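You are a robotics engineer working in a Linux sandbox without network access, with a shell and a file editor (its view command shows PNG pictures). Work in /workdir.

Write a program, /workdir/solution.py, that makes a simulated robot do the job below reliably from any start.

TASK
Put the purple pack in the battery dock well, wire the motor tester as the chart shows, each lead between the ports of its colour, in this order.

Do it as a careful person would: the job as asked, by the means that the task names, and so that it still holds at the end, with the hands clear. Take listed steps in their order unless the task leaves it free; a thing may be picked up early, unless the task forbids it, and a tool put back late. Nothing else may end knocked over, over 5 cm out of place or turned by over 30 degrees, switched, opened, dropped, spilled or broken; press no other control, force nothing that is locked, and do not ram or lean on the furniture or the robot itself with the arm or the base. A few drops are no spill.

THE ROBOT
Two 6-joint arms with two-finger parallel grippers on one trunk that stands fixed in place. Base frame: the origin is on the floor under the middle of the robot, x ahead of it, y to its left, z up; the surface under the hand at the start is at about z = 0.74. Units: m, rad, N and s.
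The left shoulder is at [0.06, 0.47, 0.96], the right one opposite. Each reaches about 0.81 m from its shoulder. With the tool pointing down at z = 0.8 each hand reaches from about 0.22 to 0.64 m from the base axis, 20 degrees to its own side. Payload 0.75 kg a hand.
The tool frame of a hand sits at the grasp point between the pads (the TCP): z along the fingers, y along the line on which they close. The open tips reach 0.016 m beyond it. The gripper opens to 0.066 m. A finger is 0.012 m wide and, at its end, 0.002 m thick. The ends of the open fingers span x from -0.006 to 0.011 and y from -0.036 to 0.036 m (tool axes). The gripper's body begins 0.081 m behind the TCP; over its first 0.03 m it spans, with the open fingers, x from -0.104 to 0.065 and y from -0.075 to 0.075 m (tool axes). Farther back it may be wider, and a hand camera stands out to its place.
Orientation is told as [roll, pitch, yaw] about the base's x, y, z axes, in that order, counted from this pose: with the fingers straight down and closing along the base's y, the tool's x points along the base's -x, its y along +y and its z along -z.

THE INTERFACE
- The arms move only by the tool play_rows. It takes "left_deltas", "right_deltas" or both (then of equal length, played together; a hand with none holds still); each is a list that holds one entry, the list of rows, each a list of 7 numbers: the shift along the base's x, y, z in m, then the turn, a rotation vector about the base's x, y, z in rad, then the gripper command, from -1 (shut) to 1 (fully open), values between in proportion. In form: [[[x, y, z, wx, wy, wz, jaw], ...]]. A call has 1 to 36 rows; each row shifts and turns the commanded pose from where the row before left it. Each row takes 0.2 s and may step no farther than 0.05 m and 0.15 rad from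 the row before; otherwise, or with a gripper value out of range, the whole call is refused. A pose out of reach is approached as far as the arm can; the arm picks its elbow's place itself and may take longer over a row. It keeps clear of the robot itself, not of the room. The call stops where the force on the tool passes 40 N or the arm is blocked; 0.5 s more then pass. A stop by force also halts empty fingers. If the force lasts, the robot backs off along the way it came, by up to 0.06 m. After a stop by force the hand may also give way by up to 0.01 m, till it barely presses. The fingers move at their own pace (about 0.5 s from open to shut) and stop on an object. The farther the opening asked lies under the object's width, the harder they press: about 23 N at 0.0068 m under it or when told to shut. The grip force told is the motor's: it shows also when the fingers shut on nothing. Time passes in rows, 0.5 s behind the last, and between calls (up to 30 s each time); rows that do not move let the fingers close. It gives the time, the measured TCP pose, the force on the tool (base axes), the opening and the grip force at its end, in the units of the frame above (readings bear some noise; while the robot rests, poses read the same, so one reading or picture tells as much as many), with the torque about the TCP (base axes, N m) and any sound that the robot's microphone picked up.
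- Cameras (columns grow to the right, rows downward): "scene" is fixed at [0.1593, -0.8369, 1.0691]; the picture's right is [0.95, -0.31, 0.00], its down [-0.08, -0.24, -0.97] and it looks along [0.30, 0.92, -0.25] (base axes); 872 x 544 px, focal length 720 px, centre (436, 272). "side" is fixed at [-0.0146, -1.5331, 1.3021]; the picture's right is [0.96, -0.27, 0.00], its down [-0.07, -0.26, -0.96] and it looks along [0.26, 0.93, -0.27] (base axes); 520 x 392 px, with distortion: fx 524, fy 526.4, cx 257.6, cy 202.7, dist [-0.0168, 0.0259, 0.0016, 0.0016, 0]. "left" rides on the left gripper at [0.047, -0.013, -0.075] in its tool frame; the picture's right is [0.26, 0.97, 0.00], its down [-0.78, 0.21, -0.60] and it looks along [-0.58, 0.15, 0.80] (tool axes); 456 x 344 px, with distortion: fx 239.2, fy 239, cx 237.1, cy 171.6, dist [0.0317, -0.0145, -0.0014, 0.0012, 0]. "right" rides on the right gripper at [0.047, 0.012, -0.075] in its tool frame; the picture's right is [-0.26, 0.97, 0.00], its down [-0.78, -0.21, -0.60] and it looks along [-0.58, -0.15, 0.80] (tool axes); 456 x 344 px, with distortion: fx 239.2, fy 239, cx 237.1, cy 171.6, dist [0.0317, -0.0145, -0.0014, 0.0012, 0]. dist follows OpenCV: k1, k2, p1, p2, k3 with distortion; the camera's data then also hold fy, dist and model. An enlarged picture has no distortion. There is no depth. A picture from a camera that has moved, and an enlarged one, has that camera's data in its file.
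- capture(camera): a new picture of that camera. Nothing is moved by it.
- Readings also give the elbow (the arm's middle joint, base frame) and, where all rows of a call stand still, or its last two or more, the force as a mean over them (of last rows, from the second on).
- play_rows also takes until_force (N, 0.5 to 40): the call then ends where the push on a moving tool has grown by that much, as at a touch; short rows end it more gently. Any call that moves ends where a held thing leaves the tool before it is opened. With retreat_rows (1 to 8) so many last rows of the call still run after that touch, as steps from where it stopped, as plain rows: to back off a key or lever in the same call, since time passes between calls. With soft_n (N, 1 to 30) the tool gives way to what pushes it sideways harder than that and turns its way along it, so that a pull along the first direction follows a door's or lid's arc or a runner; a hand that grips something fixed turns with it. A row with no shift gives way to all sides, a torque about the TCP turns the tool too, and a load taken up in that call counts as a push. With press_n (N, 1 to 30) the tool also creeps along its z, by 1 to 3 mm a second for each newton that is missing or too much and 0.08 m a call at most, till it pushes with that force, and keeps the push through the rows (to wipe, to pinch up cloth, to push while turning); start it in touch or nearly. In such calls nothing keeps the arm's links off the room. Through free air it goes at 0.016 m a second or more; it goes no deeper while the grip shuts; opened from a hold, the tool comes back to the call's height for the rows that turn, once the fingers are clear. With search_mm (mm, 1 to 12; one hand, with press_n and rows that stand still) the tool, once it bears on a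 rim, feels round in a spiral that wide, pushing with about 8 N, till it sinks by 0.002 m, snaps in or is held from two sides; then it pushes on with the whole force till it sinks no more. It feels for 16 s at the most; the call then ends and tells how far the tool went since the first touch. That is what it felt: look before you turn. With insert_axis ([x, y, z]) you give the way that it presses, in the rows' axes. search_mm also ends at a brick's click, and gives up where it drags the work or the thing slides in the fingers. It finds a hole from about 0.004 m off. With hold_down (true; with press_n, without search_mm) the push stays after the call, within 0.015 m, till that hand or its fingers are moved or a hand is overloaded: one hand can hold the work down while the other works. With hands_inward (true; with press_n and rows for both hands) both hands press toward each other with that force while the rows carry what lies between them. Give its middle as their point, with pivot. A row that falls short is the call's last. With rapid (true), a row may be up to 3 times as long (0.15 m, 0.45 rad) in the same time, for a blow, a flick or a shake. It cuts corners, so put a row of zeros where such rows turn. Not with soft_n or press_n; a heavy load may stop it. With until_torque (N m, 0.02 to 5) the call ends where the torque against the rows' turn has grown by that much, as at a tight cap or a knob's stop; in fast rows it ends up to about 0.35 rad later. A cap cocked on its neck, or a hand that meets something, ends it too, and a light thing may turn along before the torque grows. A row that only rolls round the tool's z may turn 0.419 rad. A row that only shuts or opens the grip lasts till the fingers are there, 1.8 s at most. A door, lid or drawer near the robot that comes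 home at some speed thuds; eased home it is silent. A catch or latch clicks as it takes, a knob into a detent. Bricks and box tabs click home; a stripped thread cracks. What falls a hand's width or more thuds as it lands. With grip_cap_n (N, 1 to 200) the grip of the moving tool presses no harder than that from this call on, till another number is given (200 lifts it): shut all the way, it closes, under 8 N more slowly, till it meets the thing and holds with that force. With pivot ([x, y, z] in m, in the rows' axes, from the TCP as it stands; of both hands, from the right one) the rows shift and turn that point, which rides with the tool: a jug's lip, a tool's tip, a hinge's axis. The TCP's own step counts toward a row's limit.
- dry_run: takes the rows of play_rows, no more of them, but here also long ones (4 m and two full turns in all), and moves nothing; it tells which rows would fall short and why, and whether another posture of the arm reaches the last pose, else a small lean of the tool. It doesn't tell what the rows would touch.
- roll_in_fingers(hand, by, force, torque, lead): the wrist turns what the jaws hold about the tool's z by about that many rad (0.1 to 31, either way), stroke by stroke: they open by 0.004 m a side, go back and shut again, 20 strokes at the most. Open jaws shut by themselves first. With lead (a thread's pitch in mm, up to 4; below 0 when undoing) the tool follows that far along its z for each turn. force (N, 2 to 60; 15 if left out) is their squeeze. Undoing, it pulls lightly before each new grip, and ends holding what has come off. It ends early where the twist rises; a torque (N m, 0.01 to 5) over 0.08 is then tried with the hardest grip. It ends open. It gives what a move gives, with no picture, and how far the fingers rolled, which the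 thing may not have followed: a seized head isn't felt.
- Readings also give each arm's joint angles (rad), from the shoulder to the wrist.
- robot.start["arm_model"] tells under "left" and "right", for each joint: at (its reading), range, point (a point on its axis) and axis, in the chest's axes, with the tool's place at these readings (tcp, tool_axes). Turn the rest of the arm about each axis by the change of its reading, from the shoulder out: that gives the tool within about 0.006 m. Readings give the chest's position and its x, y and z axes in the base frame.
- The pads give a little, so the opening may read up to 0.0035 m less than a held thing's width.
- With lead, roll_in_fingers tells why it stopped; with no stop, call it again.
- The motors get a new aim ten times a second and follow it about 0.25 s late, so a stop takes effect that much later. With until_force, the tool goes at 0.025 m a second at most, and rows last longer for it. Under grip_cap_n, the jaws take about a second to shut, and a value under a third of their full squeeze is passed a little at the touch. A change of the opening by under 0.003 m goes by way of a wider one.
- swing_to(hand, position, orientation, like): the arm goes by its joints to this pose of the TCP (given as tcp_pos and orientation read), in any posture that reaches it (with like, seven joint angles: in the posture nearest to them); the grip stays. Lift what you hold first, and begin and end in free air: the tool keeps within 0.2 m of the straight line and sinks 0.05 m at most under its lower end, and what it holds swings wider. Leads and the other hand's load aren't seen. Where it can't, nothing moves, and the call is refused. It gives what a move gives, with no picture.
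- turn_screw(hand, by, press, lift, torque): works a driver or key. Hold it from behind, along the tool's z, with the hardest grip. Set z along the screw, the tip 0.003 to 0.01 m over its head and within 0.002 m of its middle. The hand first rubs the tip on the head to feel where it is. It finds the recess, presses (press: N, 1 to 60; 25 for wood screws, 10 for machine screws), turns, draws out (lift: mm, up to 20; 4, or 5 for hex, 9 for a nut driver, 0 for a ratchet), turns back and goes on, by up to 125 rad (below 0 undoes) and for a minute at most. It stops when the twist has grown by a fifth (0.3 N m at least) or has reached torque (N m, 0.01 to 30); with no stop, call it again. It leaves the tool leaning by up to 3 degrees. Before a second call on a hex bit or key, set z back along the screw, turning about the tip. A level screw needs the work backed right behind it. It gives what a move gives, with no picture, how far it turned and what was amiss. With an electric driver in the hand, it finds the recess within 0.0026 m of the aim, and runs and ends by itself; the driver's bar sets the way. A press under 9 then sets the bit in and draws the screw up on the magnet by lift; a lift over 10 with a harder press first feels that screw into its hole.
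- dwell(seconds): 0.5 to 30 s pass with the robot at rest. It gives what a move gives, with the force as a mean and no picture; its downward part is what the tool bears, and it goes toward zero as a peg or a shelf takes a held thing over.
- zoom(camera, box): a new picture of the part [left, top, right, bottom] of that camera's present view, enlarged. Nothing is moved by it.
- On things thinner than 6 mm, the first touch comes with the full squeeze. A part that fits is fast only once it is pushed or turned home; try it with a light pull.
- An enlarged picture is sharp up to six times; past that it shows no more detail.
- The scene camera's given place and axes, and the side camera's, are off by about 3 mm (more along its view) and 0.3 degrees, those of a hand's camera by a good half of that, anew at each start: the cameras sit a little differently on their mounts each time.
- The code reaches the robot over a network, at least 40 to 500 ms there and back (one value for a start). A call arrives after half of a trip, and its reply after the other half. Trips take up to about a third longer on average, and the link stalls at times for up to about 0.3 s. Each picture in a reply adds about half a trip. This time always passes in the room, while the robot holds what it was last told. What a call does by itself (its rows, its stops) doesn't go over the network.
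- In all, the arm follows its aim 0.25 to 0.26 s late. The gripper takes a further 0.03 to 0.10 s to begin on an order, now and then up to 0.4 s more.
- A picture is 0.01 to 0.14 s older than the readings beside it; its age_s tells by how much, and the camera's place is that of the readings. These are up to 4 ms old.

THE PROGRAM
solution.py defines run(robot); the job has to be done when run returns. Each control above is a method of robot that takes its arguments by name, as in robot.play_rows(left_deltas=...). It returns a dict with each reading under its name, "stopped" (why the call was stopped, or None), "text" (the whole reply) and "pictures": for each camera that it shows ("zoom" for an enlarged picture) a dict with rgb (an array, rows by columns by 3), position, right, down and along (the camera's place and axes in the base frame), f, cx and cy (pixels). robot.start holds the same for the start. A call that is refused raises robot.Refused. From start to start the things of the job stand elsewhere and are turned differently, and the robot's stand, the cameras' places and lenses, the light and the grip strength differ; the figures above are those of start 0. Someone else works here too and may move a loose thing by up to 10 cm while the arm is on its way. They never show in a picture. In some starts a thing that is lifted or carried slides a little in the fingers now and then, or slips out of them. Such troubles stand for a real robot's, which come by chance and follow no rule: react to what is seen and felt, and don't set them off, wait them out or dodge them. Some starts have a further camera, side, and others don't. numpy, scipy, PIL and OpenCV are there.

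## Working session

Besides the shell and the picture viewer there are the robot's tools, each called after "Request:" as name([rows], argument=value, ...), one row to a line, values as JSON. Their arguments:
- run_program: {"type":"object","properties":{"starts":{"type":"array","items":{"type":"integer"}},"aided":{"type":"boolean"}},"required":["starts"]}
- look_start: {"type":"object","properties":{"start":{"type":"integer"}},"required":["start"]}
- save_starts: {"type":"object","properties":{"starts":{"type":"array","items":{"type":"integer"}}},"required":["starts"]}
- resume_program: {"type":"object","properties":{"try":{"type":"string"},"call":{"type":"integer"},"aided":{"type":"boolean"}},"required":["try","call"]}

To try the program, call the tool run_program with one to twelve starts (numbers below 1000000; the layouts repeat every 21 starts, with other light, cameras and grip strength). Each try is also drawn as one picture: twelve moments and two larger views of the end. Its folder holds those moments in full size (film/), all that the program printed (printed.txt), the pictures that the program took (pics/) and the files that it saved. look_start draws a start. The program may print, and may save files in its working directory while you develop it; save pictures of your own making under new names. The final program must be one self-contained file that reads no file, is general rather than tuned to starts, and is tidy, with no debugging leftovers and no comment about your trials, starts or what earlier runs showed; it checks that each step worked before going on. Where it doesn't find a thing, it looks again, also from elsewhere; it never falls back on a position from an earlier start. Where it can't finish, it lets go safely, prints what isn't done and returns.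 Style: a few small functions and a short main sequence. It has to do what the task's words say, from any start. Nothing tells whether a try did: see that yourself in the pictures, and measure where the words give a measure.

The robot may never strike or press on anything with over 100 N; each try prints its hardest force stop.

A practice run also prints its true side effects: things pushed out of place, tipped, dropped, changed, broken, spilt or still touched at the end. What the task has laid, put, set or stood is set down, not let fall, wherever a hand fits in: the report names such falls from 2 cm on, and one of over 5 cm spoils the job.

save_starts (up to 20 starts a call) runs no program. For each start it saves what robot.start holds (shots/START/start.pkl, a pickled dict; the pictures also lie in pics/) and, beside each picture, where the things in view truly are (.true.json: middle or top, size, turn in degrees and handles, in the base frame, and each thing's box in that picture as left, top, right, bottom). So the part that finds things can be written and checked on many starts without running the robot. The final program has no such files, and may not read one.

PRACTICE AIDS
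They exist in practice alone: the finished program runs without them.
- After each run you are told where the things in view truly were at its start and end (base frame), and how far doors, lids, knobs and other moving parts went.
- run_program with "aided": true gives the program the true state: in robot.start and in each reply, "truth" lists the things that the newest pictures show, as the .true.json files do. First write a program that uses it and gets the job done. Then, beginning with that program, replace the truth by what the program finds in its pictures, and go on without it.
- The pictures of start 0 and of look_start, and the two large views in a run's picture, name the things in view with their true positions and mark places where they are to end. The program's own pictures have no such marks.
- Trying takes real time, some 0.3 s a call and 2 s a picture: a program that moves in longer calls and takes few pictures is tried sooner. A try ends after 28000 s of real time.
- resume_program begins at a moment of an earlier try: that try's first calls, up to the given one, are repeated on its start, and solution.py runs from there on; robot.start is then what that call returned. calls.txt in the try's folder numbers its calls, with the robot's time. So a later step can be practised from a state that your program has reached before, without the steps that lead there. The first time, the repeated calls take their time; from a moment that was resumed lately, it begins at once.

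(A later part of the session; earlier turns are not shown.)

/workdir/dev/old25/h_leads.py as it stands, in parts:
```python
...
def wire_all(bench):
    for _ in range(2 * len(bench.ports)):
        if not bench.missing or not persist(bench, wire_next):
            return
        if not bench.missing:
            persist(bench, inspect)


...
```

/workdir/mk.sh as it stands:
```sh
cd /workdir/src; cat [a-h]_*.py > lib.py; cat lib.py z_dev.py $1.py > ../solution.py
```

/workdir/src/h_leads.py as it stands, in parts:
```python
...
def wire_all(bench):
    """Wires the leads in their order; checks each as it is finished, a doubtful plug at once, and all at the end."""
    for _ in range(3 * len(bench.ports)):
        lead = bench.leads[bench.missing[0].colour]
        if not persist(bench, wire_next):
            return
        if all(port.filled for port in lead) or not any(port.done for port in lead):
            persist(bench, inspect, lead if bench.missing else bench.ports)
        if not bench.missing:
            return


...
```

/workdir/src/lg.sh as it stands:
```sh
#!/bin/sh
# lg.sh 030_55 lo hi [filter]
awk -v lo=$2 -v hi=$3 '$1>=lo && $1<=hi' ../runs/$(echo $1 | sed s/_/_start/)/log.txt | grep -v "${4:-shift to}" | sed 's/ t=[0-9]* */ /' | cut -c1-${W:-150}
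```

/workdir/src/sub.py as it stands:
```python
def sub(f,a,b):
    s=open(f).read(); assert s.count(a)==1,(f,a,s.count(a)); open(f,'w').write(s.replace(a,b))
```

```bash
cd /workdir/src; sh lg.sh 037_63 272 640 "shift to\|nudge\|push\|look\|inf False\|grasp plan" | cut -c1-135 | head -90
```

```text
272 == PLUG orange motor cpu 1
272 == PULL
272 == REGRIP
280 grip 0 gap 10.0 [15.8 281.7 48.3]
284 ! {'heard': 'pop'}
284 OUT 4.5 [2.9 -2.0 5.4]
286 held [3.3 -0.1 10.9] slant 48 yaw 0.4 s0.51 tip err [1.1 0.4 -0.2] true slant 50
286 plan_release 2.1 [-109.1 212.0 12.8] 90/-27/0
289 grip 22 gap 22.2 [-109.6 213.9 11.8]
290 == PLUG orange motor cpu 1
294 found [-92.5 189.5 13.5] az114 dip4 s0.50 err [-1.6 0.5 7.5] 5d | [-113.9 213.6 21.8] az-92 dip-13 s0.44 err [-0.0 0.3 3.4] 31d | [
294 chosen left [-92.5 189.5 13.5]
296 found [-92.2 188.0 9.9] az115 dip9 s0.50 err [-1.2 -1.0 3.9] 10d | [-113.8 210.7 16.2] az-91 dip3 s0.44 err [0.0 -2.6 -2.2] 15d | [
296 fit [-91.5 189.0 8.6] az114 dip8 s0.39 err [-0.5 -0.0 2.6] 9d
298 found [-91.9 187.6 8.5] az114 dip12 s0.46 err [-0.9 -1.4 2.5] 12d | [-113.6 206.6 14.5] az-85 dip28 s0.40 err [0.3 -6.7 -3.9] 12d |
298 fit [-90.7 189.3 5.6] az116 dip3 s0.40 err [0.3 0.3 -0.4] 3d
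303 grip 0 gap 10.2 [-90.3 188.2 12.1]
305 held [6.2 0.3 15.7] slant 105 yaw 1.6 s0.35 tip err [-1.1 0.2 0.7] true slant 104
305 plan_pivot 0.0 [-75.4 200.0 29.0] 0/5/0
310 grip 0 gap 10.6 [-78.1 198.0 49.6]
318 grip 0 gap 10.0 [-77.9 197.9 25.3]
320 held [4.9 0.0 16.1] slant 51 yaw 0.4 s0.42 tip err [-3.1 9.9 0.2] true slant 45
325 held [5.7 -0.1 15.8] slant 52 yaw 0.6 s0.35 tip err [-0.6 0.1 0.4] true slant 51
327 held [5.5 0.3 16.0] slant 52 yaw 0.4 s0.41 tip err [-0.3 -0.5 -0.5] true slant 53
334 IN HOLE [-0.4 0.3 -6.9]
339 ! {'heard': 'snap'}
339 HOME 7.0 [0.1 -0.1 -13.4]
342 grip 19 gap 18.9 [10.3 281.5 51.9]
343 == I
346 seated True orange motor [-0.2 0.5 -0.1] [15.8 282.5 47.9] az9 dip90 s0.45 err [-0.2 0.5 -0.6] 1d
346 seated BARE HIGH orange tester [-0.0 0.5 4.0] [16.0 212.5 52.0] az-142 dip90 s0.07
349 seated BARE HIGH orange tester [0.3 0.1 3.2] [16.3 212.1 51.2] az-20 dip90 s0.09
349 == PLUG white motor cpu 6
349 == PULL
349 == REGRIP
358 grip 0 gap 15.2 [48.0 281.8 48.4]
363 ! {'heard': 'pop'}
363 OUT 4.5 [1.6 -1.5 2.3]
365 held [4.9 0.1 10.0] slant 45 yaw 0.7 s0.47 tip err [3.3 1.6 0.1] true slant 54
365 plan_release 2.8 [-94.3 238.1 15.8] 60/-15/0
368 grip 26 gap 26.3 [-92.6 235.9 15.3]
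369 == PLUG white motor cpu 7
373 found [-72.6 242.7 9.5] az-155 dip19 s0.36 roll0 err [-1.4 0.2 -2.2] 9d | [14.8 210.7 41.3] az-25 dip13 s0.16 roll-0 err [-33.3 -2.
379 found [-81.6 241.3 25.0] az-124 dip67 s0.22 roll0 err [-10.3 -1.2 13.2] 50d | [-90.4 243.8 44.9] az-1 dip3 s0.20 roll-0 err [-19.2 
391 found [-161.2 205.9 5.3] az92 dip1 s0.19 roll0 | [-74.4 245.8 25.8] az28 dip42 s0.18 roll-0 err [-3.2 3.3 14.0] 114d
402 found [-72.2 243.6 13.0] az-155 dip18 s0.41 roll0 err [-1.0 1.1 1.3] 10d
402 chosen left [-72.2 243.6 13.0]
405 found [-74.2 244.0 16.0] az-158 dip7 s0.35 roll0 err [-3.0 1.5 4.2] 17d | [4.6 214.1 39.3] az144 dip-3 s0.21 roll-0
407 found [-73.8 243.8 16.0] az-154 dip22 s0.44 roll0 err [-2.5 1.3 4.3] 9d
407 fit [-71.9 242.9 12.7] az-155 dip20 s0.66 roll19 err [-0.7 0.4 0.9] 9d
409 found [-73.4 243.8 15.2] az-154 dip22 s0.41 roll-0 err [-2.1 1.3 3.4] 9d
409 fit [-71.9 242.9 12.7] az-155 dip21 s0.66 roll21 err [-0.7 0.4 0.9] 9d
412 grip 0 gap 15.1 [-71.6 242.4 14.8]
414 held [4.3 -0.1 11.6] slant 98 yaw 0.1 s0.47 tip err [1.0 -2.9 0.1] true slant 102
414 plan_pivot 0.0 [-75.4 200.0 29.0] 0/5/0
421 grip 0 gap 15.4 [-79.2 198.9 47.4]
429 grip 0 gap 15.0 [-78.5 200.4 17.1]
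431 held [4.8 0.1 9.5] slant 50 yaw -0.2 s0.52 tip err [0.4 0.2 -0.0] true slant 50
436 held [5.1 -0.0 10.4] slant 49 yaw 0.1 s0.45 tip err [0.5 0.6 0.4] true slant 50
438 held [5.0 0.0 10.2] slant 50 yaw 0.0 s0.36 tip err [0.5 0.2 0.0] true slant 50
444 IN HOLE [0.7 0.3 -3.0]
448 ! {'heard': 'snap'}
448 HOME 7.0 [0.4 -0.1 -9.0]
451 grip 23 gap 23.1 [48.6 282.7 47.2]
452 == I
455 seated True white tester [-0.2 -0.8 0.4] [47.8 211.2 48.4] az79 dip87 s0.33 roll3 err [-0.3 0.2 0.4] 4d
455 seated True white motor [-0.3 0.5 1.0] [47.7 282.5 49.0] az-74 dip89 s0.41 roll-1 err [-0.3 -0.5 1.0] 2d
455 == PLUG white tester cpu 17
455 == PULL
455 == REGRIP
466 grip 0 gap 15.0 [47.1 211.5 47.5]
470 ! {'heard': 'pop'}
471 OUT 2.5 [4.8 4.3 2.8]
473 held [2.0 0.1 12.2] slant 49 yaw 1.1 s0.47 tip err [2.0 1.6 -0.2] true slant 55
473 plan_release 1.6 [-96.1 331.9 18.5] 0/-11/0
474 ! {'heard': 'pop'}
476 grip 26 gap 25.7 [-97.4 334.5 15.4]
477 == PLUG white tester cpu 17
477 == I
480 seated BARE HIGH white motor [-0.1 0.2 0.8] [47.9 282.2 48.8] az105 dip90 s0.07 roll0
480 seated True orange motor [-0.0 0.5 0.1] [16.0 282.5 48.1] az-41 dip90 s0.44 err [-0.1 0.4 -0.4] 1d
483 seated BARE HIGH white motor [0.4 -0.0 6.1] [48.4 282.0 54.1] az3 dip90 s0.06 roll0
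483 found [-71.9 243.9 13.4] az-156 dip21 s0.41 roll0 | [10.6 208.7 47.3] az-24 dip22 s0.12 roll0
483 chosen left [-71.9 243.9 13.4]
485 found 
485 ** SETBACK the plug is not where it was
485 == PLUG white tester cpu 19
489 found [59.0 260.9 17.9] az14 dip40 s0.22 roll0 | [-107.3 323.1 34.4] az109 dip56 s0.19 roll0 err [-11.1 -12.3 25.8] 55d | [63.7 391
501 found [-79.7 233.0 25.9] az151 dip66 s0.22 roll0 | [-98.7 334.8 11.8] az170 dip6 s0.14 roll0 err [-2.5 -0.6 3.1] 14d
512 found [-98.4 335.5 11.0] az168 dip12 s0.30 roll-0 err [-2.2 0.1 2.4] 8d
```

View /workdir/runs/037_start63/film.png

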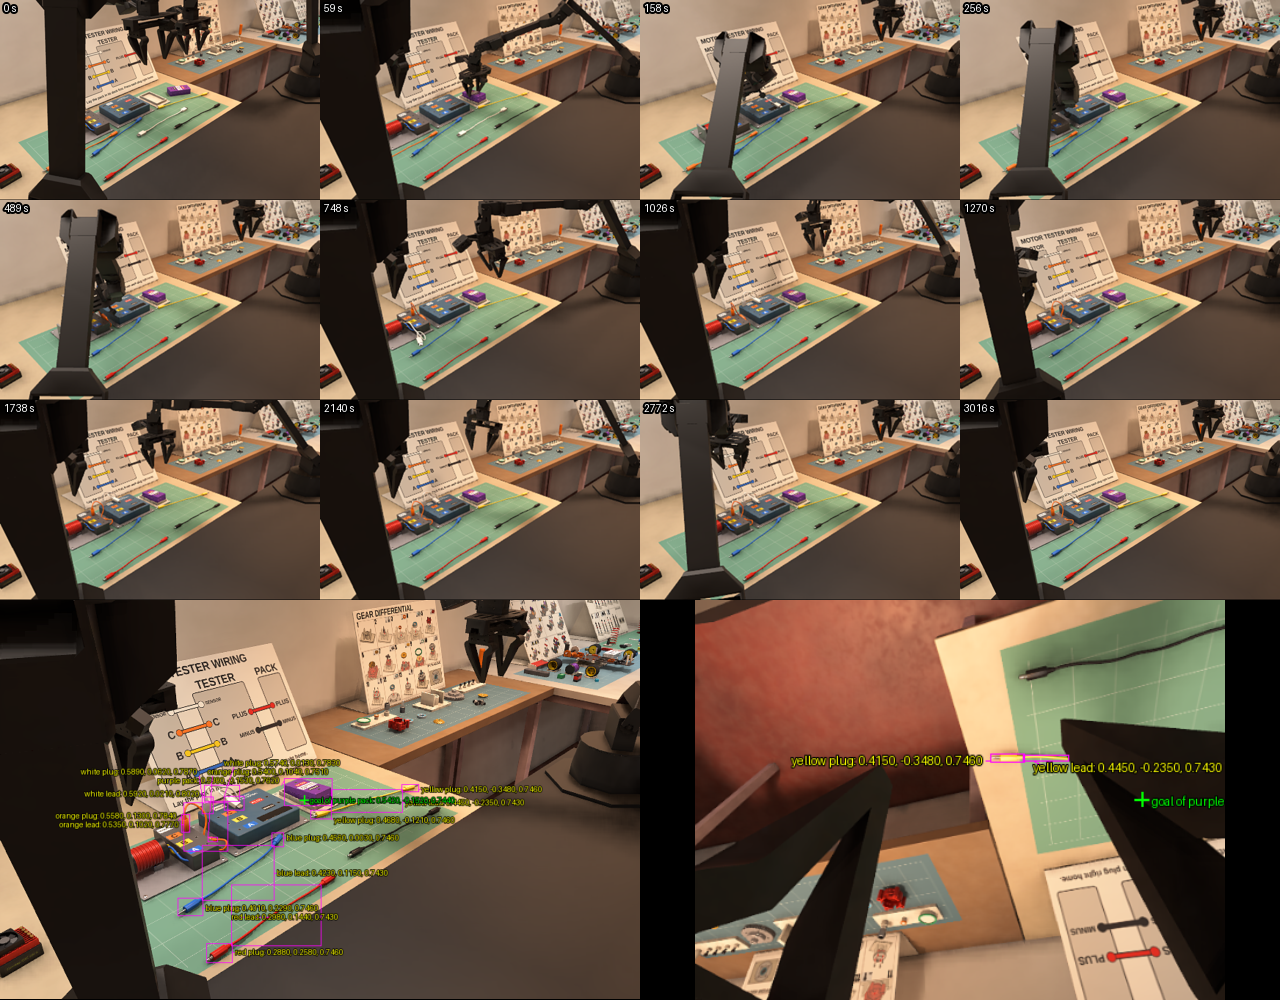

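```bash
cd /workdir/src; sh lg.sh 037_63 543 900 "shift to\|nudge\|push\|inf False\|grasp plan" | grep -v "look.*gap 6" | cut -c1-120 | awk 'NR<=48'; sh lg.sh 037_63 600 900 | grep -A0 "look left" | awk '{printf "%s:%s ",$1,$5}'
```

```text
543 == PLUG white tester cpu 27
548 found [-133.8 206.9 8.4] az117 dip3 s0.59 roll0 err [0.1 1.5 4.4] 7d | [-155.0 96.2 4.6] az-119 dip-4 s0.51 roll0 er
548 chosen left [-133.8 206.9 8.4]
551 look left pic 78 91 corr [0.0 -0.0 -0.2] at [-131.8 203.6 65.5] -63/-7/0 gap 25.3
551 found [-135.3 206.4 6.6] az123 dip3 s0.60 roll0 err [-1.4 1.1 2.6] 3d | [-138.5 191.9 25.6] az124 dip-1 s0.48 roll0 
551 fit [-134.3 205.6 4.8] az123 dip3 s0.49 roll2 err [-0.4 0.3 0.8] 3d
553 look left pic 79 21 corr [-0.0 0.0 0.1] at [-131.0 202.3 29.7] -58/-7/-2 gap 25.3
553 found [-133.2 206.0 5.6] az122 dip1 s0.61 roll0 err [0.7 0.7 1.6] 1d | [-142.8 216.9 37.7] az119 dip59 s0.29 roll0 e
553 fit [-134.1 205.4 4.4] az123 dip0 s0.62 roll1 err [-0.2 0.0 0.4] 0d
557 grip 0 gap 14.8 [-132.6 205.9 6.9]
559 look left pic 80 24 corr [0.0 -0.0 0.0] at [-132.0 204.8 38.5] -57/-10/-1 gap 14.8
559 held [2.9 0.6 11.9] slant 77 yaw 0.7 s0.48 tip err [0.9 0.7 -2.2] true slant 80
559 plan_pivot 0.0 [-75.4 200.0 29.0] 0/5/0
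561 look left pic 81 55 corr [-0.0 -0.0 0.1] at [-82.3 198.1 51.1] -1/5/0 gap 14.8
566 grip 0 gap 15.7 [-79.3 201.2 46.9]
574 grip 0 gap 14.8 [-78.2 199.8 19.2]
576 look left pic 82 28 corr [0.1 0.0 0.1] at [-96.9 197.0 68.7] 0/5/0 gap 14.8
576 held [4.5 0.4 8.9] slant 51 yaw 0.0 s0.57 tip err [0.4 0.4 -0.2] true slant 50
580 look left pic 83 40 corr [-0.2 -0.4 0.1] at [4.8 209.9 84.3] 1/51/0 gap 14.8
582 look left pic 84 30 corr [-0.1 -0.1 -0.1] at [47.1 214.0 72.7] 0/50/1 gap 14.8
583 look left pic 85 12 corr [-0.0 -0.0 -0.0] at [47.1 214.0 72.6] 0/50/1 gap 14.8
583 held [4.5 0.1 9.0] slant 50 yaw 0.1 s0.52 tip err [0.5 0.3 -0.3] true slant 51
585 look left pic 86 16 corr [-0.0 0.0 -0.1] at [49.4 210.6 66.9] 1/50/-1 gap 14.7
585 held [4.9 0.1 9.2] slant 51 yaw 0.1 s0.54 tip err [-0.7 -0.4 0.6] true slant 50
591 IN HOLE [-0.1 -0.2 -3.0]
596 ! {'heard': 'snap'}
596 HOME 7.0 [-0.2 0.2 -8.7]
599 grip 23 gap 22.9 [48.5 213.5 45.1]
600 == PLUG white motor cpu 34
605 found [26.6 158.2 40.7] az-128 dip-17 s0.37 roll-0 err [-10.1 -2.7 -3.1] 46d | [-56.6 67.0 8.5] az172 dip1 s0.21 rol
612 found [28.6 157.3 43.6] az124 dip-32 s0.24 roll0 err [-8.0 -3.5 -0.2] 97d | [-55.4 238.4 8.1] az-175 dip-1 s0.16 rol
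624 found 
635 found [18.9 152.6 45.1] az-141 dip-15 s0.21 roll0 err [-17.7 -8.2 1.3] 40d | [45.2 415.0 9.8] az-11 dip-0 s0.13 roll
635 ** SETBACK no plug within reach
635 == PLUG white motor cpu 38
639 found [25.3 157.3 43.1] az-132 dip-20 s0.39 roll-0 err [-11.4 -3.5 -0.7] 47d | [45.0 330.5 37.3] az93 dip9 s0.23 rol
646 found [27.5 157.9 42.5] az127 dip-21 s0.21 roll0 err [-9.1 -2.9 -1.3] 90d | [-61.1 238.1 7.5] az-177 dip4 s0.14 roll
658 found [25.0 157.1 40.1] az-135 dip-9 s0.20 roll-0 err [-11.6 -3.7 -3.7] 36d | [47.6 417.4 7.9] az-4 dip2 s0.13 roll0
669 found 
669 chosen left [45.0 330.5 37.3]
672 look left pic 119 80 corr [-0.0 0.5 -0.6] at [43.2 341.2 92.9] -87/9/0 gap 26.0
672 found [41.1 320.4 43.8] az93 dip10 s0.20 roll0
672 ** SETBACK the plug is not where it was
672 == PLUG white motor cpu 42
676 found [28.6 156.4 42.6] az120 dip-25 s0.29 roll0 err [-8.0 -4.4 -1.1] 98d | [-22.1 419.0 23.3] az84 dip70 s0.22 roll
682 found [29.5 156.9 42.8] az126 dip-33 s0.27 roll0 err [-7.1 -4.0 -0.9] 96d | [-50.9 238.9 7.7] az-176 dip0 s0.17 roll
694 found [61.9 398.7 11.5] az83 dip10 s0.18 roll0 | [-53.4 237.4 7.9] az-174 dip2 s0.12 roll0
705 found [27.0 156.9 40.2] az-146 dip-10 s0.21 roll0 err [-9.6 -3.9 -3.6] 34d | [61.3 399.7 12.2] az79 dip16 s0.18 roll
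608:89 610:90 612:91 --: 614:92 616:93 618:94 620:95 622:96 624:97 --: 642:105 644:106 646:107 --: 648:108 650:109 652:110 654:111 656:112 658:113 --: 672:119 --: 674:120 676:121 --: 678:122 680:123 682:124 --: 684:125 686:126 688:127 690:128 692:129 694:130 --: 708:136 --: 711:137 714:138 --: 727:139 --: 731:140 733:141 734:142 --: 736:143 --: 752:144 754:145 --: 756:146 758:147 760:148 --: 762:149 764:150 766:151 768:152 770:153 772:154 --: 790:162 792:163 794:164 --: 796:165 798:166 800:167 802:168 804:169 806:170 --: 824:178 826:179 828:180 --: 830:181 832:182 834:183 836:184 838:185 840:186 --: 854:192 856:193 --: 868:194 --: 872:195 874:196 875:197 --: 877:198 --: 900:201 
```

```bash
cd /workdir/src; python3 see.py 037_63 83,87,88,91,140,145,195,200 4 0.95
```

```text
(no output)
```

View /workdir/v/a.png

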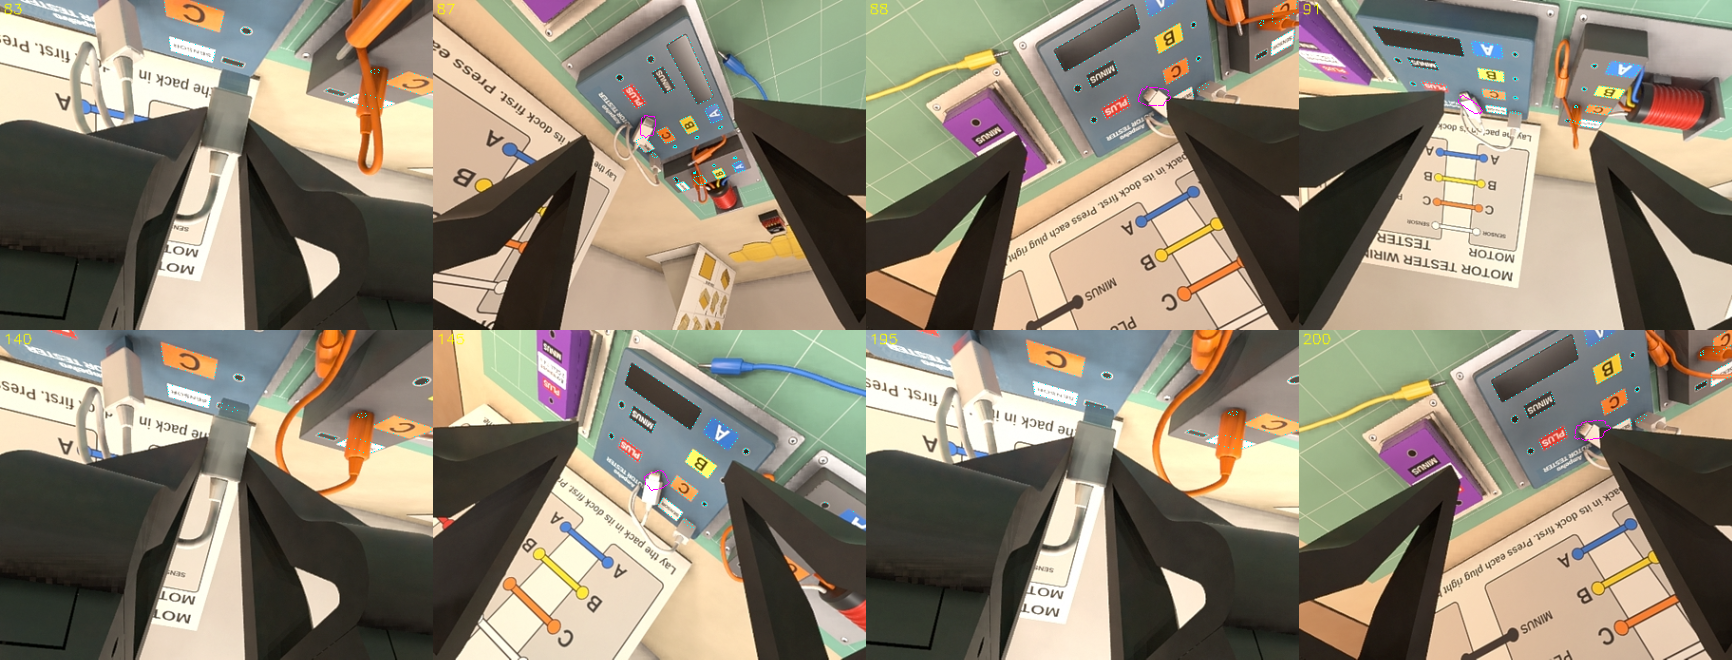

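```bash
cd /workdir/src; python3 - <<'E'
from sub import sub
sub('h_leads.py','range(3 * len(bench.ports))','range(2 * len(bench.ports))')
E
sh ../mk.sh x6
```

```text
(no output)
```

Request:
run_program(starts=[212,213,214,215,216,217,218,219,220,221,222,228], aided=true)

```text
start 212: the program ran to its end; ended at 1141 s after 833 calls; force stops 0; side effects: none; picture: runs/038_start212/film.png
truly, at the start (base frame, m): purple pack middle [0.511, -0.237, 0.752], turned -167.0 degrees; battery dock well top [0.542, -0.102, 0.744], turned -90.0 degrees; blue lead middle [0.451, 0.217, 0.743]; blue plug middle [0.445, 0.334, 0.746], turned 1.0 degrees; blue plug middle [0.451, 0.101, 0.746], turned -179.0 degrees; yellow lead middle [0.42, -0.078, 0.743]; yellow plug middle [0.413, 0.038, 0.746], turned 2.0 degrees; yellow plug middle [0.421, -0.195, 0.746], turned -178.0 degrees; orange lead middle [0.385, 0.26, 0.743]; orange plug middle [0.376, 0.376, 0.746], turned 3.0 degrees; orange plug middle [0.388, 0.144, 0.746], turned -177.0 degrees; white lead middle [0.365, -0.098, 0.743]; white plug middle [0.35, 0.015, 0.744], turned 6.0 degrees; white plug middle [0.374, -0.212, 0.744], turned -174.0 degrees; red lead middle [0.343, 0.312, 0.743]; red plug middle [0.338, 0.426, 0.746], turned 1.0 degrees
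truly, at the end (base frame, m): purple pack middle [0.54, -0.102, 0.756], turned -90.0 degrees; battery dock well top [0.542, -0.102, 0.744], turned -90.0 degrees; blue lead middle [0.494, 0.164, 0.807]; blue plug middle [0.494, 0.18, 0.784], turned 91.0 degrees; blue plug middle [0.494, 0.11, 0.784], turned -88.0 degrees; yellow lead middle [0.526, 0.16, 0.808]; yellow plug middle [0.526, 0.18, 0.784], turned 91.0 degrees; yellow plug middle [0.526, 0.11, 0.784], turned -44.0 degrees; orange lead middle [0.559, 0.163, 0.812]; orange plug middle [0.558, 0.11, 0.784], turned 3.0 degrees; orange plug middle [0.558, 0.18, 0.784], turned 102.0 degrees; white lead middle [0.588, 0.126, 0.82]; white plug middle [0.59, 0.11, 0.786], turned 91.0 degrees; white plug middle [0.59, 0.18, 0.786], turned 91.0 degrees; red lead middle [0.566, -0.041, 0.813]; red plug middle [0.576, -0.102, 0.781], turned 44.0 degrees
Setback in wire_next: no pose to plug in from
Setback in wire_next: the plug is held too near its end

start 213: the program ran to its end; ended at 1052 s after 808 calls; force stops 0; side effects: none; picture: runs/038_start213/film.png
truly, at the start (base frame, m): purple pack middle [0.466, -0.238, 0.752], turned 43.0 degrees; battery dock well top [0.492, -0.102, 0.744], turned -90.0 degrees; blue lead middle [0.393, 0.28, 0.743]; blue plug middle [0.392, 0.397, 0.746], turned -1.0 degrees; blue plug middle [0.389, 0.164, 0.746], turned 179.0 degrees; yellow lead middle [0.385, -0.033, 0.743]; yellow plug middle [0.39, 0.083, 0.746], turned -4.0 degrees; yellow plug middle [0.373, -0.149, 0.746], turned 176.0 degrees; orange lead middle [0.313, 0.262, 0.743]; orange plug middle [0.325, 0.378, 0.746], turned -7.0 degrees; orange plug middle [0.294, 0.147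, 0.746], turned 173.0 degrees; white lead middle [0.356, -0.164, 0.743]; white plug middle [0.346, -0.05, 0.744], turned 3.0 degrees; white plug middle [0.359, -0.278, 0.744], turned -177.0 degrees; red lead middle [0.262, 0.198, 0.743]; red plug middle [0.285, 0.31, 0.746], turned -13.0 degrees
truly, at the end (base frame, m): purple pack middle [0.491, -0.103, 0.756], turned -90.0 degrees; battery dock well top [0.492, -0.102, 0.744], turned -90.0 degrees; blue lead middle [0.444, 0.163, 0.809]; blue plug middle [0.444, 0.18, 0.784], turned 100.0 degrees; blue plug middle [0.444, 0.11, 0.784], turned -43.0 degrees; yellow lead middle [0.476, 0.16, 0.807]; yellow plug middle [0.476, 0.18, 0.784], turned 90.0 degrees; yellow plug middle [0.476, 0.11, 0.784], turned -44.0 degrees; orange lead middle [0.509, 0.162, 0.81]; orange plug middle [0.508, 0.11, 0.784], turned 1.0 degrees; orange plug middle [0.508, 0.18, 0.784], turned 91.0 degrees; white lead middle [0.539, 0.125, 0.82]; white plug middle [0.54, 0.11, 0.786], turned 90.0 degrees; white plug middle [0.54, 0.18, 0.786], turned 91.0 degrees; red lead middle [0.537, -0.059, 0.837]; red plug middle [0.526, -0.104, 0.781], turned -136.0 degrees
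Setback in wire_next: no plug within reach

start 214: the program ran to its end; ended at 1028 s after 746 calls; force stops 0; side effects: none; picture: runs/038_start214/film.png
truly, at the start (base frame, m): purple pack middle [0.473, -0.302, 0.752], turned -122.0 degrees; battery dock well top [0.492, -0.152, 0.744], turned -90.0 degrees; blue lead middle [0.41, 0.225, 0.743]; blue plug middle [0.419, 0.341, 0.746], turned -11.0 degrees; blue plug middle [0.404, 0.109, 0.746], turned 177.0 degrees; yellow lead middle [0.377, -0.134, 0.743]; yellow plug middle [0.382, -0.018, 0.746], turned -4.0 degrees; yellow plug middle [0.365, -0.25, 0.746], turned 176.0 degrees; orange lead middle [0.335, 0.166, 0.743]; orange plug middle [0.318, 0.282, 0.746], turned 7.0 degrees; orange plug middle [0.345, 0.05, 0.746], turned -173.0 degrees; white lead middle [0.311, -0.215, 0.743]; white plug middle [0.295, -0.102, 0.744], turned 5.0 degrees; white plug middle [0.325, -0.329, 0.744], turned -171.0 degrees; red lead middle [0.264, 0.146, 0.743]; red plug middle [0.274, 0.259, 0.746], turned -7.0 degrees
truly, at the end (base frame, m): purple pack middle [0.49, -0.152, 0.756], turned -90.0 degrees; battery dock well top [0.492, -0.152, 0.744], turned -90.0 degrees; blue lead middle [0.445, 0.115, 0.808]; blue plug middle [0.444, 0.13, 0.784], turned 92.0 degrees; blue plug middle [0.444, 0.06, 0.784], turned -88.0 degrees; yellow lead middle [0.476, 0.109, 0.807]; yellow plug middle [0.476, 0.13, 0.784], turned 93.0 degrees; yellow plug middle [0.476, 0.06, 0.784], turned -88.0 degrees; orange lead middle [0.509, 0.115, 0.819]; orange plug middle [0.508, 0.13, 0.784], turned 91.0 degrees; orange plug middle [0.508, 0.06, 0.784], turned 43.0 degrees; white lead middle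 [0.538, 0.075, 0.818]; white plug middle [0.54, 0.06, 0.786], turned 91.0 degrees; white plug middle [0.54, 0.13, 0.786], turned 91.0 degrees; red lead middle [0.511, -0.09, 0.815]; red plug middle [0.525, -0.152, 0.781], turned 89.0 degrees
Setback in dock_pack: the pack is not where it was

start 215: the program ran to its end; ended at 1280 s after 990 calls; force stops 0; side effects: none; picture: runs/038_start215/film.png
truly, at the start (base frame, m): purple pack middle [0.542, -0.203, 0.752], turned -108.0 degrees; battery dock well top [0.492, -0.102, 0.744], turned -90.0 degrees; blue lead middle [0.377, 0.199, 0.743]; blue plug middle [0.398, 0.313, 0.746], turned -12.0 degrees; blue plug middle [0.35, 0.085, 0.746], turned 168.0 degrees; yellow lead middle [0.39, -0.015, 0.743]; yellow plug middle [0.398, 0.101, 0.746], turned -5.0 degrees; yellow plug middle [0.376, -0.131, 0.746], turned 175.0 degrees; orange lead middle [0.323, 0.281, 0.743]; orange plug middle [0.317, 0.397, 0.746], turned 1.0 degrees; orange plug middle [0.322, 0.164, 0.746], turned -179.0 degrees; white lead middle [0.313, -0.013, 0.743]; white plug middle [0.315, 0.102, 0.744], turned -3.0 degrees; white plug middle [0.304, -0.126, 0.744], turned 177.0 degrees; red lead middle [0.27, 0.26, 0.743]; red plug middle [0.261, 0.374, 0.746], turned 3.0 degrees
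truly, at the end (base frame, m): purple pack middle [0.491, -0.103, 0.756], turned -90.0 degrees; battery dock well top [0.492, -0.102, 0.744], turned -90.0 degrees; blue lead middle [0.446, 0.164, 0.809]; blue plug middle [0.444, 0.11, 0.784], turned 1.0 degrees; blue plug middle [0.444, 0.18, 0.784], turned 101.0 degrees; yellow lead middle [0.476, 0.162, 0.809]; yellow plug middle [0.476, 0.18, 0.784], turned 100.0 degrees; yellow plug middle [0.476, 0.11, 0.784], turned -45.0 degrees; orange lead middle [0.509, 0.163, 0.811]; orange plug middle [0.508, 0.11, 0.784], turned 1.0 degrees; orange plug middle [0.508, 0.18, 0.784], turned 94.0 degrees; white lead middle [0.532, 0.129, 0.812]; white plug middle [0.54, 0.11, 0.786], turned 91.0 degrees; white plug middle [0.539, 0.181, 0.786], turned 89.0 degrees; red lead middle [0.511, -0.041, 0.812]; red plug middle [0.526, -0.103, 0.781], turned 90.0 degrees
Setback in wire_next: no pose to plug in from
Setback in wire_next: no pose to plug in from
Setback in wire_next: no pose to plug in from

start 216: the program ran to its end; ended at 866 s after 702 calls; force stops 0; side effects: none; picture: runs/038_start216/film.png
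truly, at the start (base frame, m): purple pack middle [0.535, -0.209, 0.752], turned 137.0 degrees; battery dock well top [0.492, -0.102, 0.744], turned -90.0 degrees; blue lead middle [0.384, 0.277, 0.745]; blue plug middle [0.408, 0.391, 0.746], turned -12.0 degrees; blue plug middle [0.356, 0.164, 0.746], turned 170.0 degrees; yellow lead middle [0.38, -0.162, 0.744]; yellow plug middle [0.396, -0.046, 0.746], turned -10.0 degrees; yellow plug middle [0.358, -0.276, 0.746], turned 171.0 degrees; orange lead middle [0.371, 0.242, 0.743]; orange plug middle [0.342, 0.355, 0.746], turned 9.0 degrees; orange plug middle [0.399, 0.129, 0.746], turned -165.0 degrees; white lead middle [0.387, -0.116, 0.743]; white plug middle [0.325, -0.02, 0.744], turned 31.0 degrees; white plug middle [0.443, -0.215, 0.744], turned -149.0 degrees; red lead middle [0.283, 0.232, 0.743]; red plug middle [0.29, 0.346, 0.746], turned -5.0 degrees
truly, at the end (base frame, m): purple pack middle [0.491, -0.103, 0.756], turned -90.0 degrees; battery dock well top [0.492, -0.102, 0.744], turned -90.0 degrees; blue lead middle [0.443, 0.162, 0.806]; blue plug middle [0.444, 0.11, 0.784], turned 45.0 degrees; blue plug middle [0.444, 0.18, 0.784], turned 100.0 degrees; yellow lead middle [0.476, 0.164, 0.809]; yellow plug middle [0.476, 0.11, 0.784], turned 0.0 degrees; yellow plug middle [0.476, 0.18, 0.784], turned 157.0 degrees; orange lead middle [0.51, 0.164, 0.815]; orange plug middle [0.508, 0.18, 0.784], turned 91.0 degrees; orange plug middle [0.508, 0.11, 0.784], turned 2.0 degrees; white lead middle [0.539, 0.125, 0.817]; white plug middle [0.54, 0.11, 0.786], turned 90.0 degrees; white plug middle [0.54, 0.181, 0.786], turned 91.0 degrees; red lead middle [0.511, -0.041, 0.814];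 red plug middle [0.525, -0.103, 0.781], turned 92.0 degrees
Setback in wire_next: no pose to grasp from
Setback in wire_next: the plug is not where it was

start 217: the program ran to its end; ended at 1778 s after 1267 calls; force stops 0; side effects: none; picture: runs/038_start217/film.png
truly, at the start (base frame, m): purple pack middle [0.572, -0.163, 0.752], turned 50.0 degrees; battery dock well top [0.542, -0.052, 0.744], turned -90.0 degrees; blue lead middle [0.459, 0.317, 0.743]; blue plug middle [0.459, 0.433, 0.746], turned -2.0 degrees; blue plug middle [0.453, 0.2, 0.746], turned 178.0 degrees; yellow lead middle [0.462, -0.086, 0.743]; yellow plug middle [0.438, 0.028, 0.746], turned 9.0 degrees; yellow plug middle [0.481, -0.201, 0.746], turned -169.0 degrees; orange lead middle [0.379, 0.266, 0.745]; orange plug middle [0.348, 0.378, 0.746], turned 18.0 degrees; orange plug middle [0.385, 0.151, 0.746], turned 178.0 degrees; white lead middle [0.42, -0.013, 0.743]; white plug middle [0.437, 0.1, 0.744], turned -11.0 degrees; white plug middle [0.397, -0.125, 0.744], turned 170.0 degrees; red lead middle [0.378, 0.275, 0.743]; red plug middle [0.405, 0.385, 0.746], turned -7.0 degrees
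truly, at the end (base frame, m): purple pack middle [0.541, -0.052, 0.756], turned -90.0 degrees; battery dock well top [0.542, -0.052, 0.744], turned -90.0 degrees; blue lead middle [0.493, 0.213, 0.807]; blue plug middle [0.494, 0.23, 0.784], turned 91.0 degrees; blue plug middle [0.494, 0.16, 0.784], turned 3.0 degrees; yellow lead middle [0.528, 0.213, 0.813]; yellow plug middle [0.526, 0.23, 0.784], turned 102.0 degrees; yellow plug middle [0.526, 0.16, 0.784], turned -43.0 degrees; orange lead middle [0.559, 0.215, 0.819]; orange plug middle [0.558, 0.23, 0.784], turned 93.0 degrees; orange plug middle [0.558, 0.16, 0.784], turned 46.0 degrees; white lead middle [0.58, 0.18, 0.817]; white plug middle [0.59, 0.231, 0.786], turned 88.0 degrees; white plug middle [0.59, 0.16, 0.786], turned 91.0 degrees; red lead middle [0.563, 0.007, 0.811]; red plug middle [0.56, 0.04, 0.786], turned 145.0 degrees
Setback in dock_pack: the pack is not where it was
Setback in dock_pack: the pack does not go down
Setback in wire_next: no pose to plug in from
Setback in wire_next: no pose to plug in from
Setback in wire_next: no pose to plug in from

start 218: the program ran to its end; ended at 1167 s after 907 calls; force stops 0; side effects: none; picture: runs/038_start218/film.png
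truly, at the start (base frame, m): purple pack middle [0.506, -0.129, 0.752], turned 15.0 degrees; battery dock well top [0.542, -0.002, 0.744], turned -90.0 degrees; blue lead middle [0.417, 0.322, 0.743]; blue plug middle [0.415, 0.439, 0.746], turned 0.0 degrees; blue plug middle [0.413, 0.206, 0.746], turned 180.0 degrees; yellow lead middle [0.426, -0.006, 0.744]; yellow plug middle [0.429, 0.11, 0.746], turned -3.0 degrees; yellow plug middle [0.417, -0.122, 0.746], turned 178.0 degrees; orange lead middle [0.343, 0.32, 0.745]; orange plug middle [0.338, 0.436, 0.746], turned 0.0 degrees; orange plug middle [0.34, 0.203, 0.746], turned 179.0 degrees; white lead middle [0.374, 0.025, 0.743]; white plug middle [0.367, 0.139, 0.744], turned 2.0 degrees; white plug middle [0.374, -0.089, 0.744], turned -178.0 degrees; red lead middle [0.368, 0.417, 0.743]; red plug middle [0.401, 0.526, 0.746], turned -10.0 degrees
truly, at the end (base frame, m): purple pack middle [0.541, -0.003, 0.756], turned -90.0 degrees; battery dock well top [0.542, -0.002, 0.744], turned -90.0 degrees; blue lead middle [0.495, 0.263, 0.809]; blue plug middle [0.494, 0.21, 0.784], turned 0.0 degrees; blue plug middle [0.494, 0.28, 0.784], turned 112.0 degrees; yellow lead middle [0.526, 0.26, 0.807]; yellow plug middle [0.526, 0.28, 0.784], turned 101.0 degrees; yellow plug middle [0.526, 0.21, 0.784], turned -89.0 degrees; orange lead middle [0.555, 0.265, 0.818]; orange plug middle [0.558, 0.21, 0.784], turned 42.0 degrees; orange plug middle [0.558, 0.28, 0.784], turned 100.0 degrees; white lead middle [0.581, 0.231, 0.812]; white plug middle [0.59, 0.21, 0.786], turned 91.0 degrees; white plug middle [0.589, 0.281, 0.786], turned 90.0 degrees; red lead middle [0.567, 0.061, 0.813]; red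 plug middle [0.576, -0.003, 0.781], turned 36.0 degrees
Setback in wire_next: no pose to plug in from
Setback in wire_next: no pose to plug in from
Setback in wire_next: no pose to plug in from

start 219: the program ran to its end; ended at 1005 s after 791 calls; force stops 0; side effects: none; picture: runs/038_start219/film.png
truly, at the start (base frame, m): purple pack middle [0.6, -0.262, 0.752], turned -137.0 degrees; battery dock well top [0.492, -0.152, 0.744], turned -90.0 degrees; blue lead middle [0.379, 0.185, 0.743]; blue plug middle [0.372, 0.302, 0.746], turned 2.0 degrees; blue plug middle [0.38, 0.069, 0.746], turned -178.0 degrees; yellow lead middle [0.356, -0.17, 0.743]; yellow plug middle [0.359, -0.053, 0.746], turned -3.0 degrees; yellow plug middle [0.348, -0.286, 0.746], turned 177.0 degrees; orange lead middle [0.335, 0.213, 0.743]; orange plug middle [0.334, 0.33, 0.746], turned -1.0 degrees; orange plug middle [0.329, 0.097, 0.746], turned 179.0 degrees; white lead middle [0.306, -0.152, 0.743]; white plug middle [0.293, -0.039, 0.744], turned 5.0 degrees; white plug middle [0.313, -0.266, 0.744], turned -175.0 degrees; red lead middle [0.255, 0.235, 0.743]; red plug middle [0.233, 0.347, 0.746], turned 10.0 degrees
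truly, at the end (base frame, m): purple pack middle [0.491, -0.152, 0.756], turned -90.0 degrees; battery dock well top [0.492, -0.152, 0.744], turned -90.0 degrees; blue lead middle [0.446, 0.114, 0.809]; blue plug middle [0.444, 0.13, 0.784], turned 91.0 degrees; blue plug middle [0.444, 0.06, 0.784], turned 1.0 degrees; yellow lead middle [0.476, 0.109, 0.808]; yellow plug middle [0.476, 0.13, 0.784], turned 91.0 degrees; yellow plug middle [0.476, 0.06, 0.784], turned -56.0 degrees; orange lead middle [0.51, 0.114, 0.814]; orange plug middle [0.508, 0.06, 0.784], turned 2.0 degrees; orange plug middle [0.508, 0.13, 0.784], turned 92.0 degrees; white lead middle [0.531, 0.075, 0.822]; white plug middle [0.54, 0.059, 0.786], turned 89.0 degrees; white plug middle [0.54, 0.13, 0.786], turned 92.0 degrees; red lead middle [0.52, -0.092, 0.812]; red plug middle [0.51, -0.061, 0.786], turned 46.0 degrees
Setback in wire_next: the plug is not where it was
Setback in wire_next: the plug is not where it was
Setback in wire_next: stopped in row 1 (right hand): the held thing left the tool; the commanded pose is now the measured one
Setback in wire_next: the plug's outline is unclear

start 220: the program ran to its end; ended at 994 s after 734 calls; force stops 0; side effects: none; picture: runs/038_start220/film.png
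truly, at the start (base frame, m): purple pack middle [0.511, -0.244, 0.752], turned 137.0 degrees; battery dock well top [0.492, -0.152, 0.744], turned -90.0 degrees; blue lead middle [0.377, 0.073, 0.744]; blue plug middle [0.347, 0.185, 0.746], turned -158.0 degrees; blue plug middle [0.403, -0.041, 0.746], turned 9.0 degrees; yellow lead middle [0.366, -0.098, 0.743]; yellow plug middle [0.351, 0.018, 0.746], turned 6.0 degrees; yellow plug middle [0.374, -0.214, 0.746], turned -174.0 degrees; orange lead middle [0.269, 0.242, 0.747]; orange plug middle [0.341, 0.333, 0.746], turned -37.0 degrees; orange plug middle [0.189, 0.158, 0.744], turned 134.0 degrees; white lead middle [0.35, -0.185, 0.743]; white plug middle [0.345, -0.071, 0.744], turned 1.0 degrees; white plug middle [0.348, -0.299, 0.744], turned -179.0 degrees; red lead middle [0.271, 0.182, 0.743]; red plug middle [0.243, 0.293, 0.746], turned 13.0 degrees
truly, at the end (base frame, m): purple pack middle [0.491, -0.153, 0.756], turned -90.0 degrees; battery dock well top [0.492, -0.152, 0.744], turned -90.0 degrees; blue lead middle [0.445, 0.113, 0.809]; blue plug middle [0.444, 0.13, 0.784], turned -43.0 degrees; blue plug middle [0.444, 0.06, 0.784], turned 46.0 degrees; yellow lead middle [0.476, 0.111, 0.809]; yellow plug middle [0.476, 0.13, 0.784], turned 92.0 degrees; yellow plug middle [0.476, 0.06, 0.784], turned -42.0 degrees; orange lead middle [0.51, 0.114, 0.815]; orange plug middle [0.508, 0.13, 0.784], turned 136.0 degrees; orange plug middle [0.508, 0.06, 0.784], turned -43.0 degrees; white lead middle [0.537, 0.076, 0.817]; white plug middle [0.54, 0.06, 0.786], turned 91.0 degrees; white plug middle [0.54, 0.131, 0.786], turned 92.0 degrees; red lead middle [0.511, -0.091, 0.816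]; red plug middle [0.525, -0.153, 0.781], turned 90.0 degrees

start 221: the program ran to its end; ended at 1000 s after 704 calls; force stops 0; side effects: none; picture: runs/038_start221/film.png
truly, at the start (base frame, m): purple pack middle [0.607, -0.259, 0.752], turned 105.0 degrees; battery dock well top [0.492, -0.152, 0.744], turned -90.0 degrees; blue lead middle [0.383, 0.211, 0.743]; blue plug middle [0.364, 0.326, 0.746], turned 8.0 degrees; blue plug middle [0.396, 0.095, 0.746], turned -172.0 degrees; yellow lead middle [0.364, -0.169, 0.743]; yellow plug middle [0.351, -0.053, 0.746], turned 5.0 degrees; yellow plug middle [0.37, -0.285, 0.746], turned -175.0 degrees; orange lead middle [0.328, 0.236, 0.743]; orange plug middle [0.318, 0.352, 0.746], turned 4.0 degrees; orange plug middle [0.333, 0.12, 0.746], turned -176.0 degrees; white lead middle [0.271, -0.157, 0.743]; white plug middle [0.291, -0.045, 0.744], turned -12.0 degrees; white plug middle [0.246, -0.269, 0.744], turned 168.0 degrees; red lead middle [0.255, 0.238, 0.743]; red plug middle [0.276, 0.35, 0.746], turned -12.0 degrees
truly, at the end (base frame, m): purple pack middle [0.491, -0.153, 0.756], turned -90.0 degrees; battery dock well top [0.492, -0.152, 0.744], turned -90.0 degrees; blue lead middle [0.444, 0.112, 0.808]; blue plug middle [0.444, 0.13, 0.784], turned 92.0 degrees; blue plug middle [0.444, 0.06, 0.784], turned -89.0 degrees; yellow lead middle [0.476, 0.109, 0.808]; yellow plug middle [0.476, 0.13, 0.784], turned 92.0 degrees; yellow plug middle [0.476, 0.06, 0.784], turned -88.0 degrees; orange lead middle [0.503, 0.117, 0.817]; orange plug middle [0.508, 0.06, 0.784], turned 101.0 degrees; orange plug middle [0.508, 0.13, 0.784], turned 91.0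 degrees; white lead middle [0.537, 0.075, 0.819]; white plug middle [0.54, 0.06, 0.786], turned 91.0 degrees; white plug middle [0.54, 0.13, 0.786], turned 91.0 degrees; red lead middle [0.507, -0.093, 0.82]; red plug middle [0.51, -0.061, 0.786], turned -136.0 degrees

start 222: the program ran to its end; ended at 983 s after 763 calls; force stops 0; side effects: none; picture: runs/038_start222/film.png
truly, at the start (base frame, m): purple pack middle [0.6, -0.208, 0.752], turned 125.0 degrees; battery dock well top [0.542, -0.102, 0.744], turned -90.0 degrees; blue lead middle [0.451, 0.159, 0.743]; blue plug middle [0.447, 0.276, 0.746], turned 3.0 degrees; blue plug middle [0.45, 0.042, 0.746], turned -179.0 degrees; yellow lead middle [0.465, -0.192, 0.743]; yellow plug middle [0.469, -0.075, 0.746], turned -4.0 degrees; yellow plug middle [0.454, -0.308, 0.746], turned 176.0 degrees; orange lead middle [0.401, 0.276, 0.743]; orange plug middle [0.392, 0.393, 0.746], turned 3.0 degrees; orange plug middle [0.402, 0.16, 0.746], turned -178.0 degrees; white lead middle [0.329, -0.055, 0.743]; white plug middle [0.315, 0.059, 0.744], turned 4.0 degrees; white plug middle [0.337, -0.168, 0.744], turned -175.0 degrees; red lead middle [0.429, 0.337, 0.743]; red plug middle [0.426, 0.451, 0.746], turned -6.0 degrees
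truly, at the end (base frame, m): purple pack middle [0.541, -0.102, 0.756], turned -90.0 degrees; battery dock well top [0.542, -0.102, 0.744], turned -90.0 degrees; blue lead middle [0.495, 0.163, 0.809]; blue plug middle [0.494, 0.11, 0.784], turned 47.0 degrees; blue plug middle [0.494, 0.18, 0.784], turned 91.0 degrees; yellow lead middle [0.527, 0.161, 0.808]; yellow plug middle [0.526, 0.18, 0.784], turned 91.0 degrees; yellow plug middle [0.526, 0.11, 0.784], turned -43.0 degrees; orange lead middle [0.56, 0.163, 0.814]; orange plug middle [0.558, 0.11, 0.784], turned 4.0 degrees; orange plug middle [0.558, 0.18, 0.784], turned 91.0 degrees; white lead middle [0.589, 0.125, 0.82]; white plug middle [0.59, 0.11, 0.786], turned 91.0 degrees; white plug middle [0.59, 0.181, 0.786], turned 91.0 degrees; red lead middle [0.567, -0.042, 0.814]; red plug middle [0.576, -0.103, 0.781], turned 44.0 degrees
Setback in wire_next: no pose to grasp from

start 228: the program did not end by itself; ended at 1000 s after 704 calls; force stops 0; side effects: none; picture: runs/038_start228/film.png
truly, at the start (base frame, m): purple pack middle [0.517, -0.215, 0.752], turned 137.0 degrees; battery dock well top [0.492, -0.052, 0.744], turned -90.0 degrees; blue lead middle [0.4, 0.301, 0.743]; blue plug middle [0.422, 0.416, 0.746], turned -12.0 degrees; blue plug middle [0.372, 0.188, 0.746], turned 168.0 degrees; yellow lead middle [0.405, -0.009, 0.743]; yellow plug middle [0.396, 0.108, 0.746], turned 3.0 degrees; yellow plug middle [0.408, -0.125, 0.746], turned -179.0 degrees; orange lead middle [0.336, 0.347, 0.743]; orange plug middle [0.332, 0.463, 0.746], turned 1.0 degrees; orange plug middle [0.334, 0.23, 0.746], turned -179.0 degrees; white lead middle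 [0.334, 0.006, 0.743]; white plug middle [0.328, 0.12, 0.744], turned 2.0 degrees; white plug middle [0.334, -0.108, 0.744], turned -178.0 degrees; red lead middle [0.265, 0.282, 0.743]; red plug middle [0.284, 0.395, 0.746], turned -11.0 degrees
truly, at the end (base frame, m): purple pack middle [0.49, -0.053, 0.756], turned -90.0 degrees; battery dock well top [0.492, -0.052, 0.744], turned -90.0 degrees; blue lead middle [0.444, 0.213, 0.809]; blue plug middle [0.444, 0.23, 0.784], turned 100.0 degrees; blue plug middle [0.444, 0.16, 0.784], turned -1.0 degrees; yellow lead middle [0.484, 0.2, 0.834]; yellow plug middle [0.476, 0.23, 0.784], turned 103.0 degrees; yellow plug middle [0.476, 0.16, 0.784], turned 90.0 degrees; orange lead middle [0.51, 0.213, 0.812]; orange plug middle [0.508, 0.16, 0.784], turned 0.0 degrees; orange plug middle [0.508, 0.23, 0.784], turned 90.0 degrees; white lead middle [0.539, 0.174, 0.82]; white plug middle [0.54, 0.16, 0.786], turned 91.0 degrees; white plug middle [0.54, 0.23, 0.786], turned 90.0 degrees; red lead middle [0.51, 0.006, 0.81]; red plug middle [0.51, 0.04, 0.786], turned -133.0 degrees
Setback in wire_next: the plug cannot be made out in the fingers
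Setback in wire_next: no pose to grasp from
Setback in wire_next: no pose to grasp from
Setback in wire_next: no pose to grasp from
```

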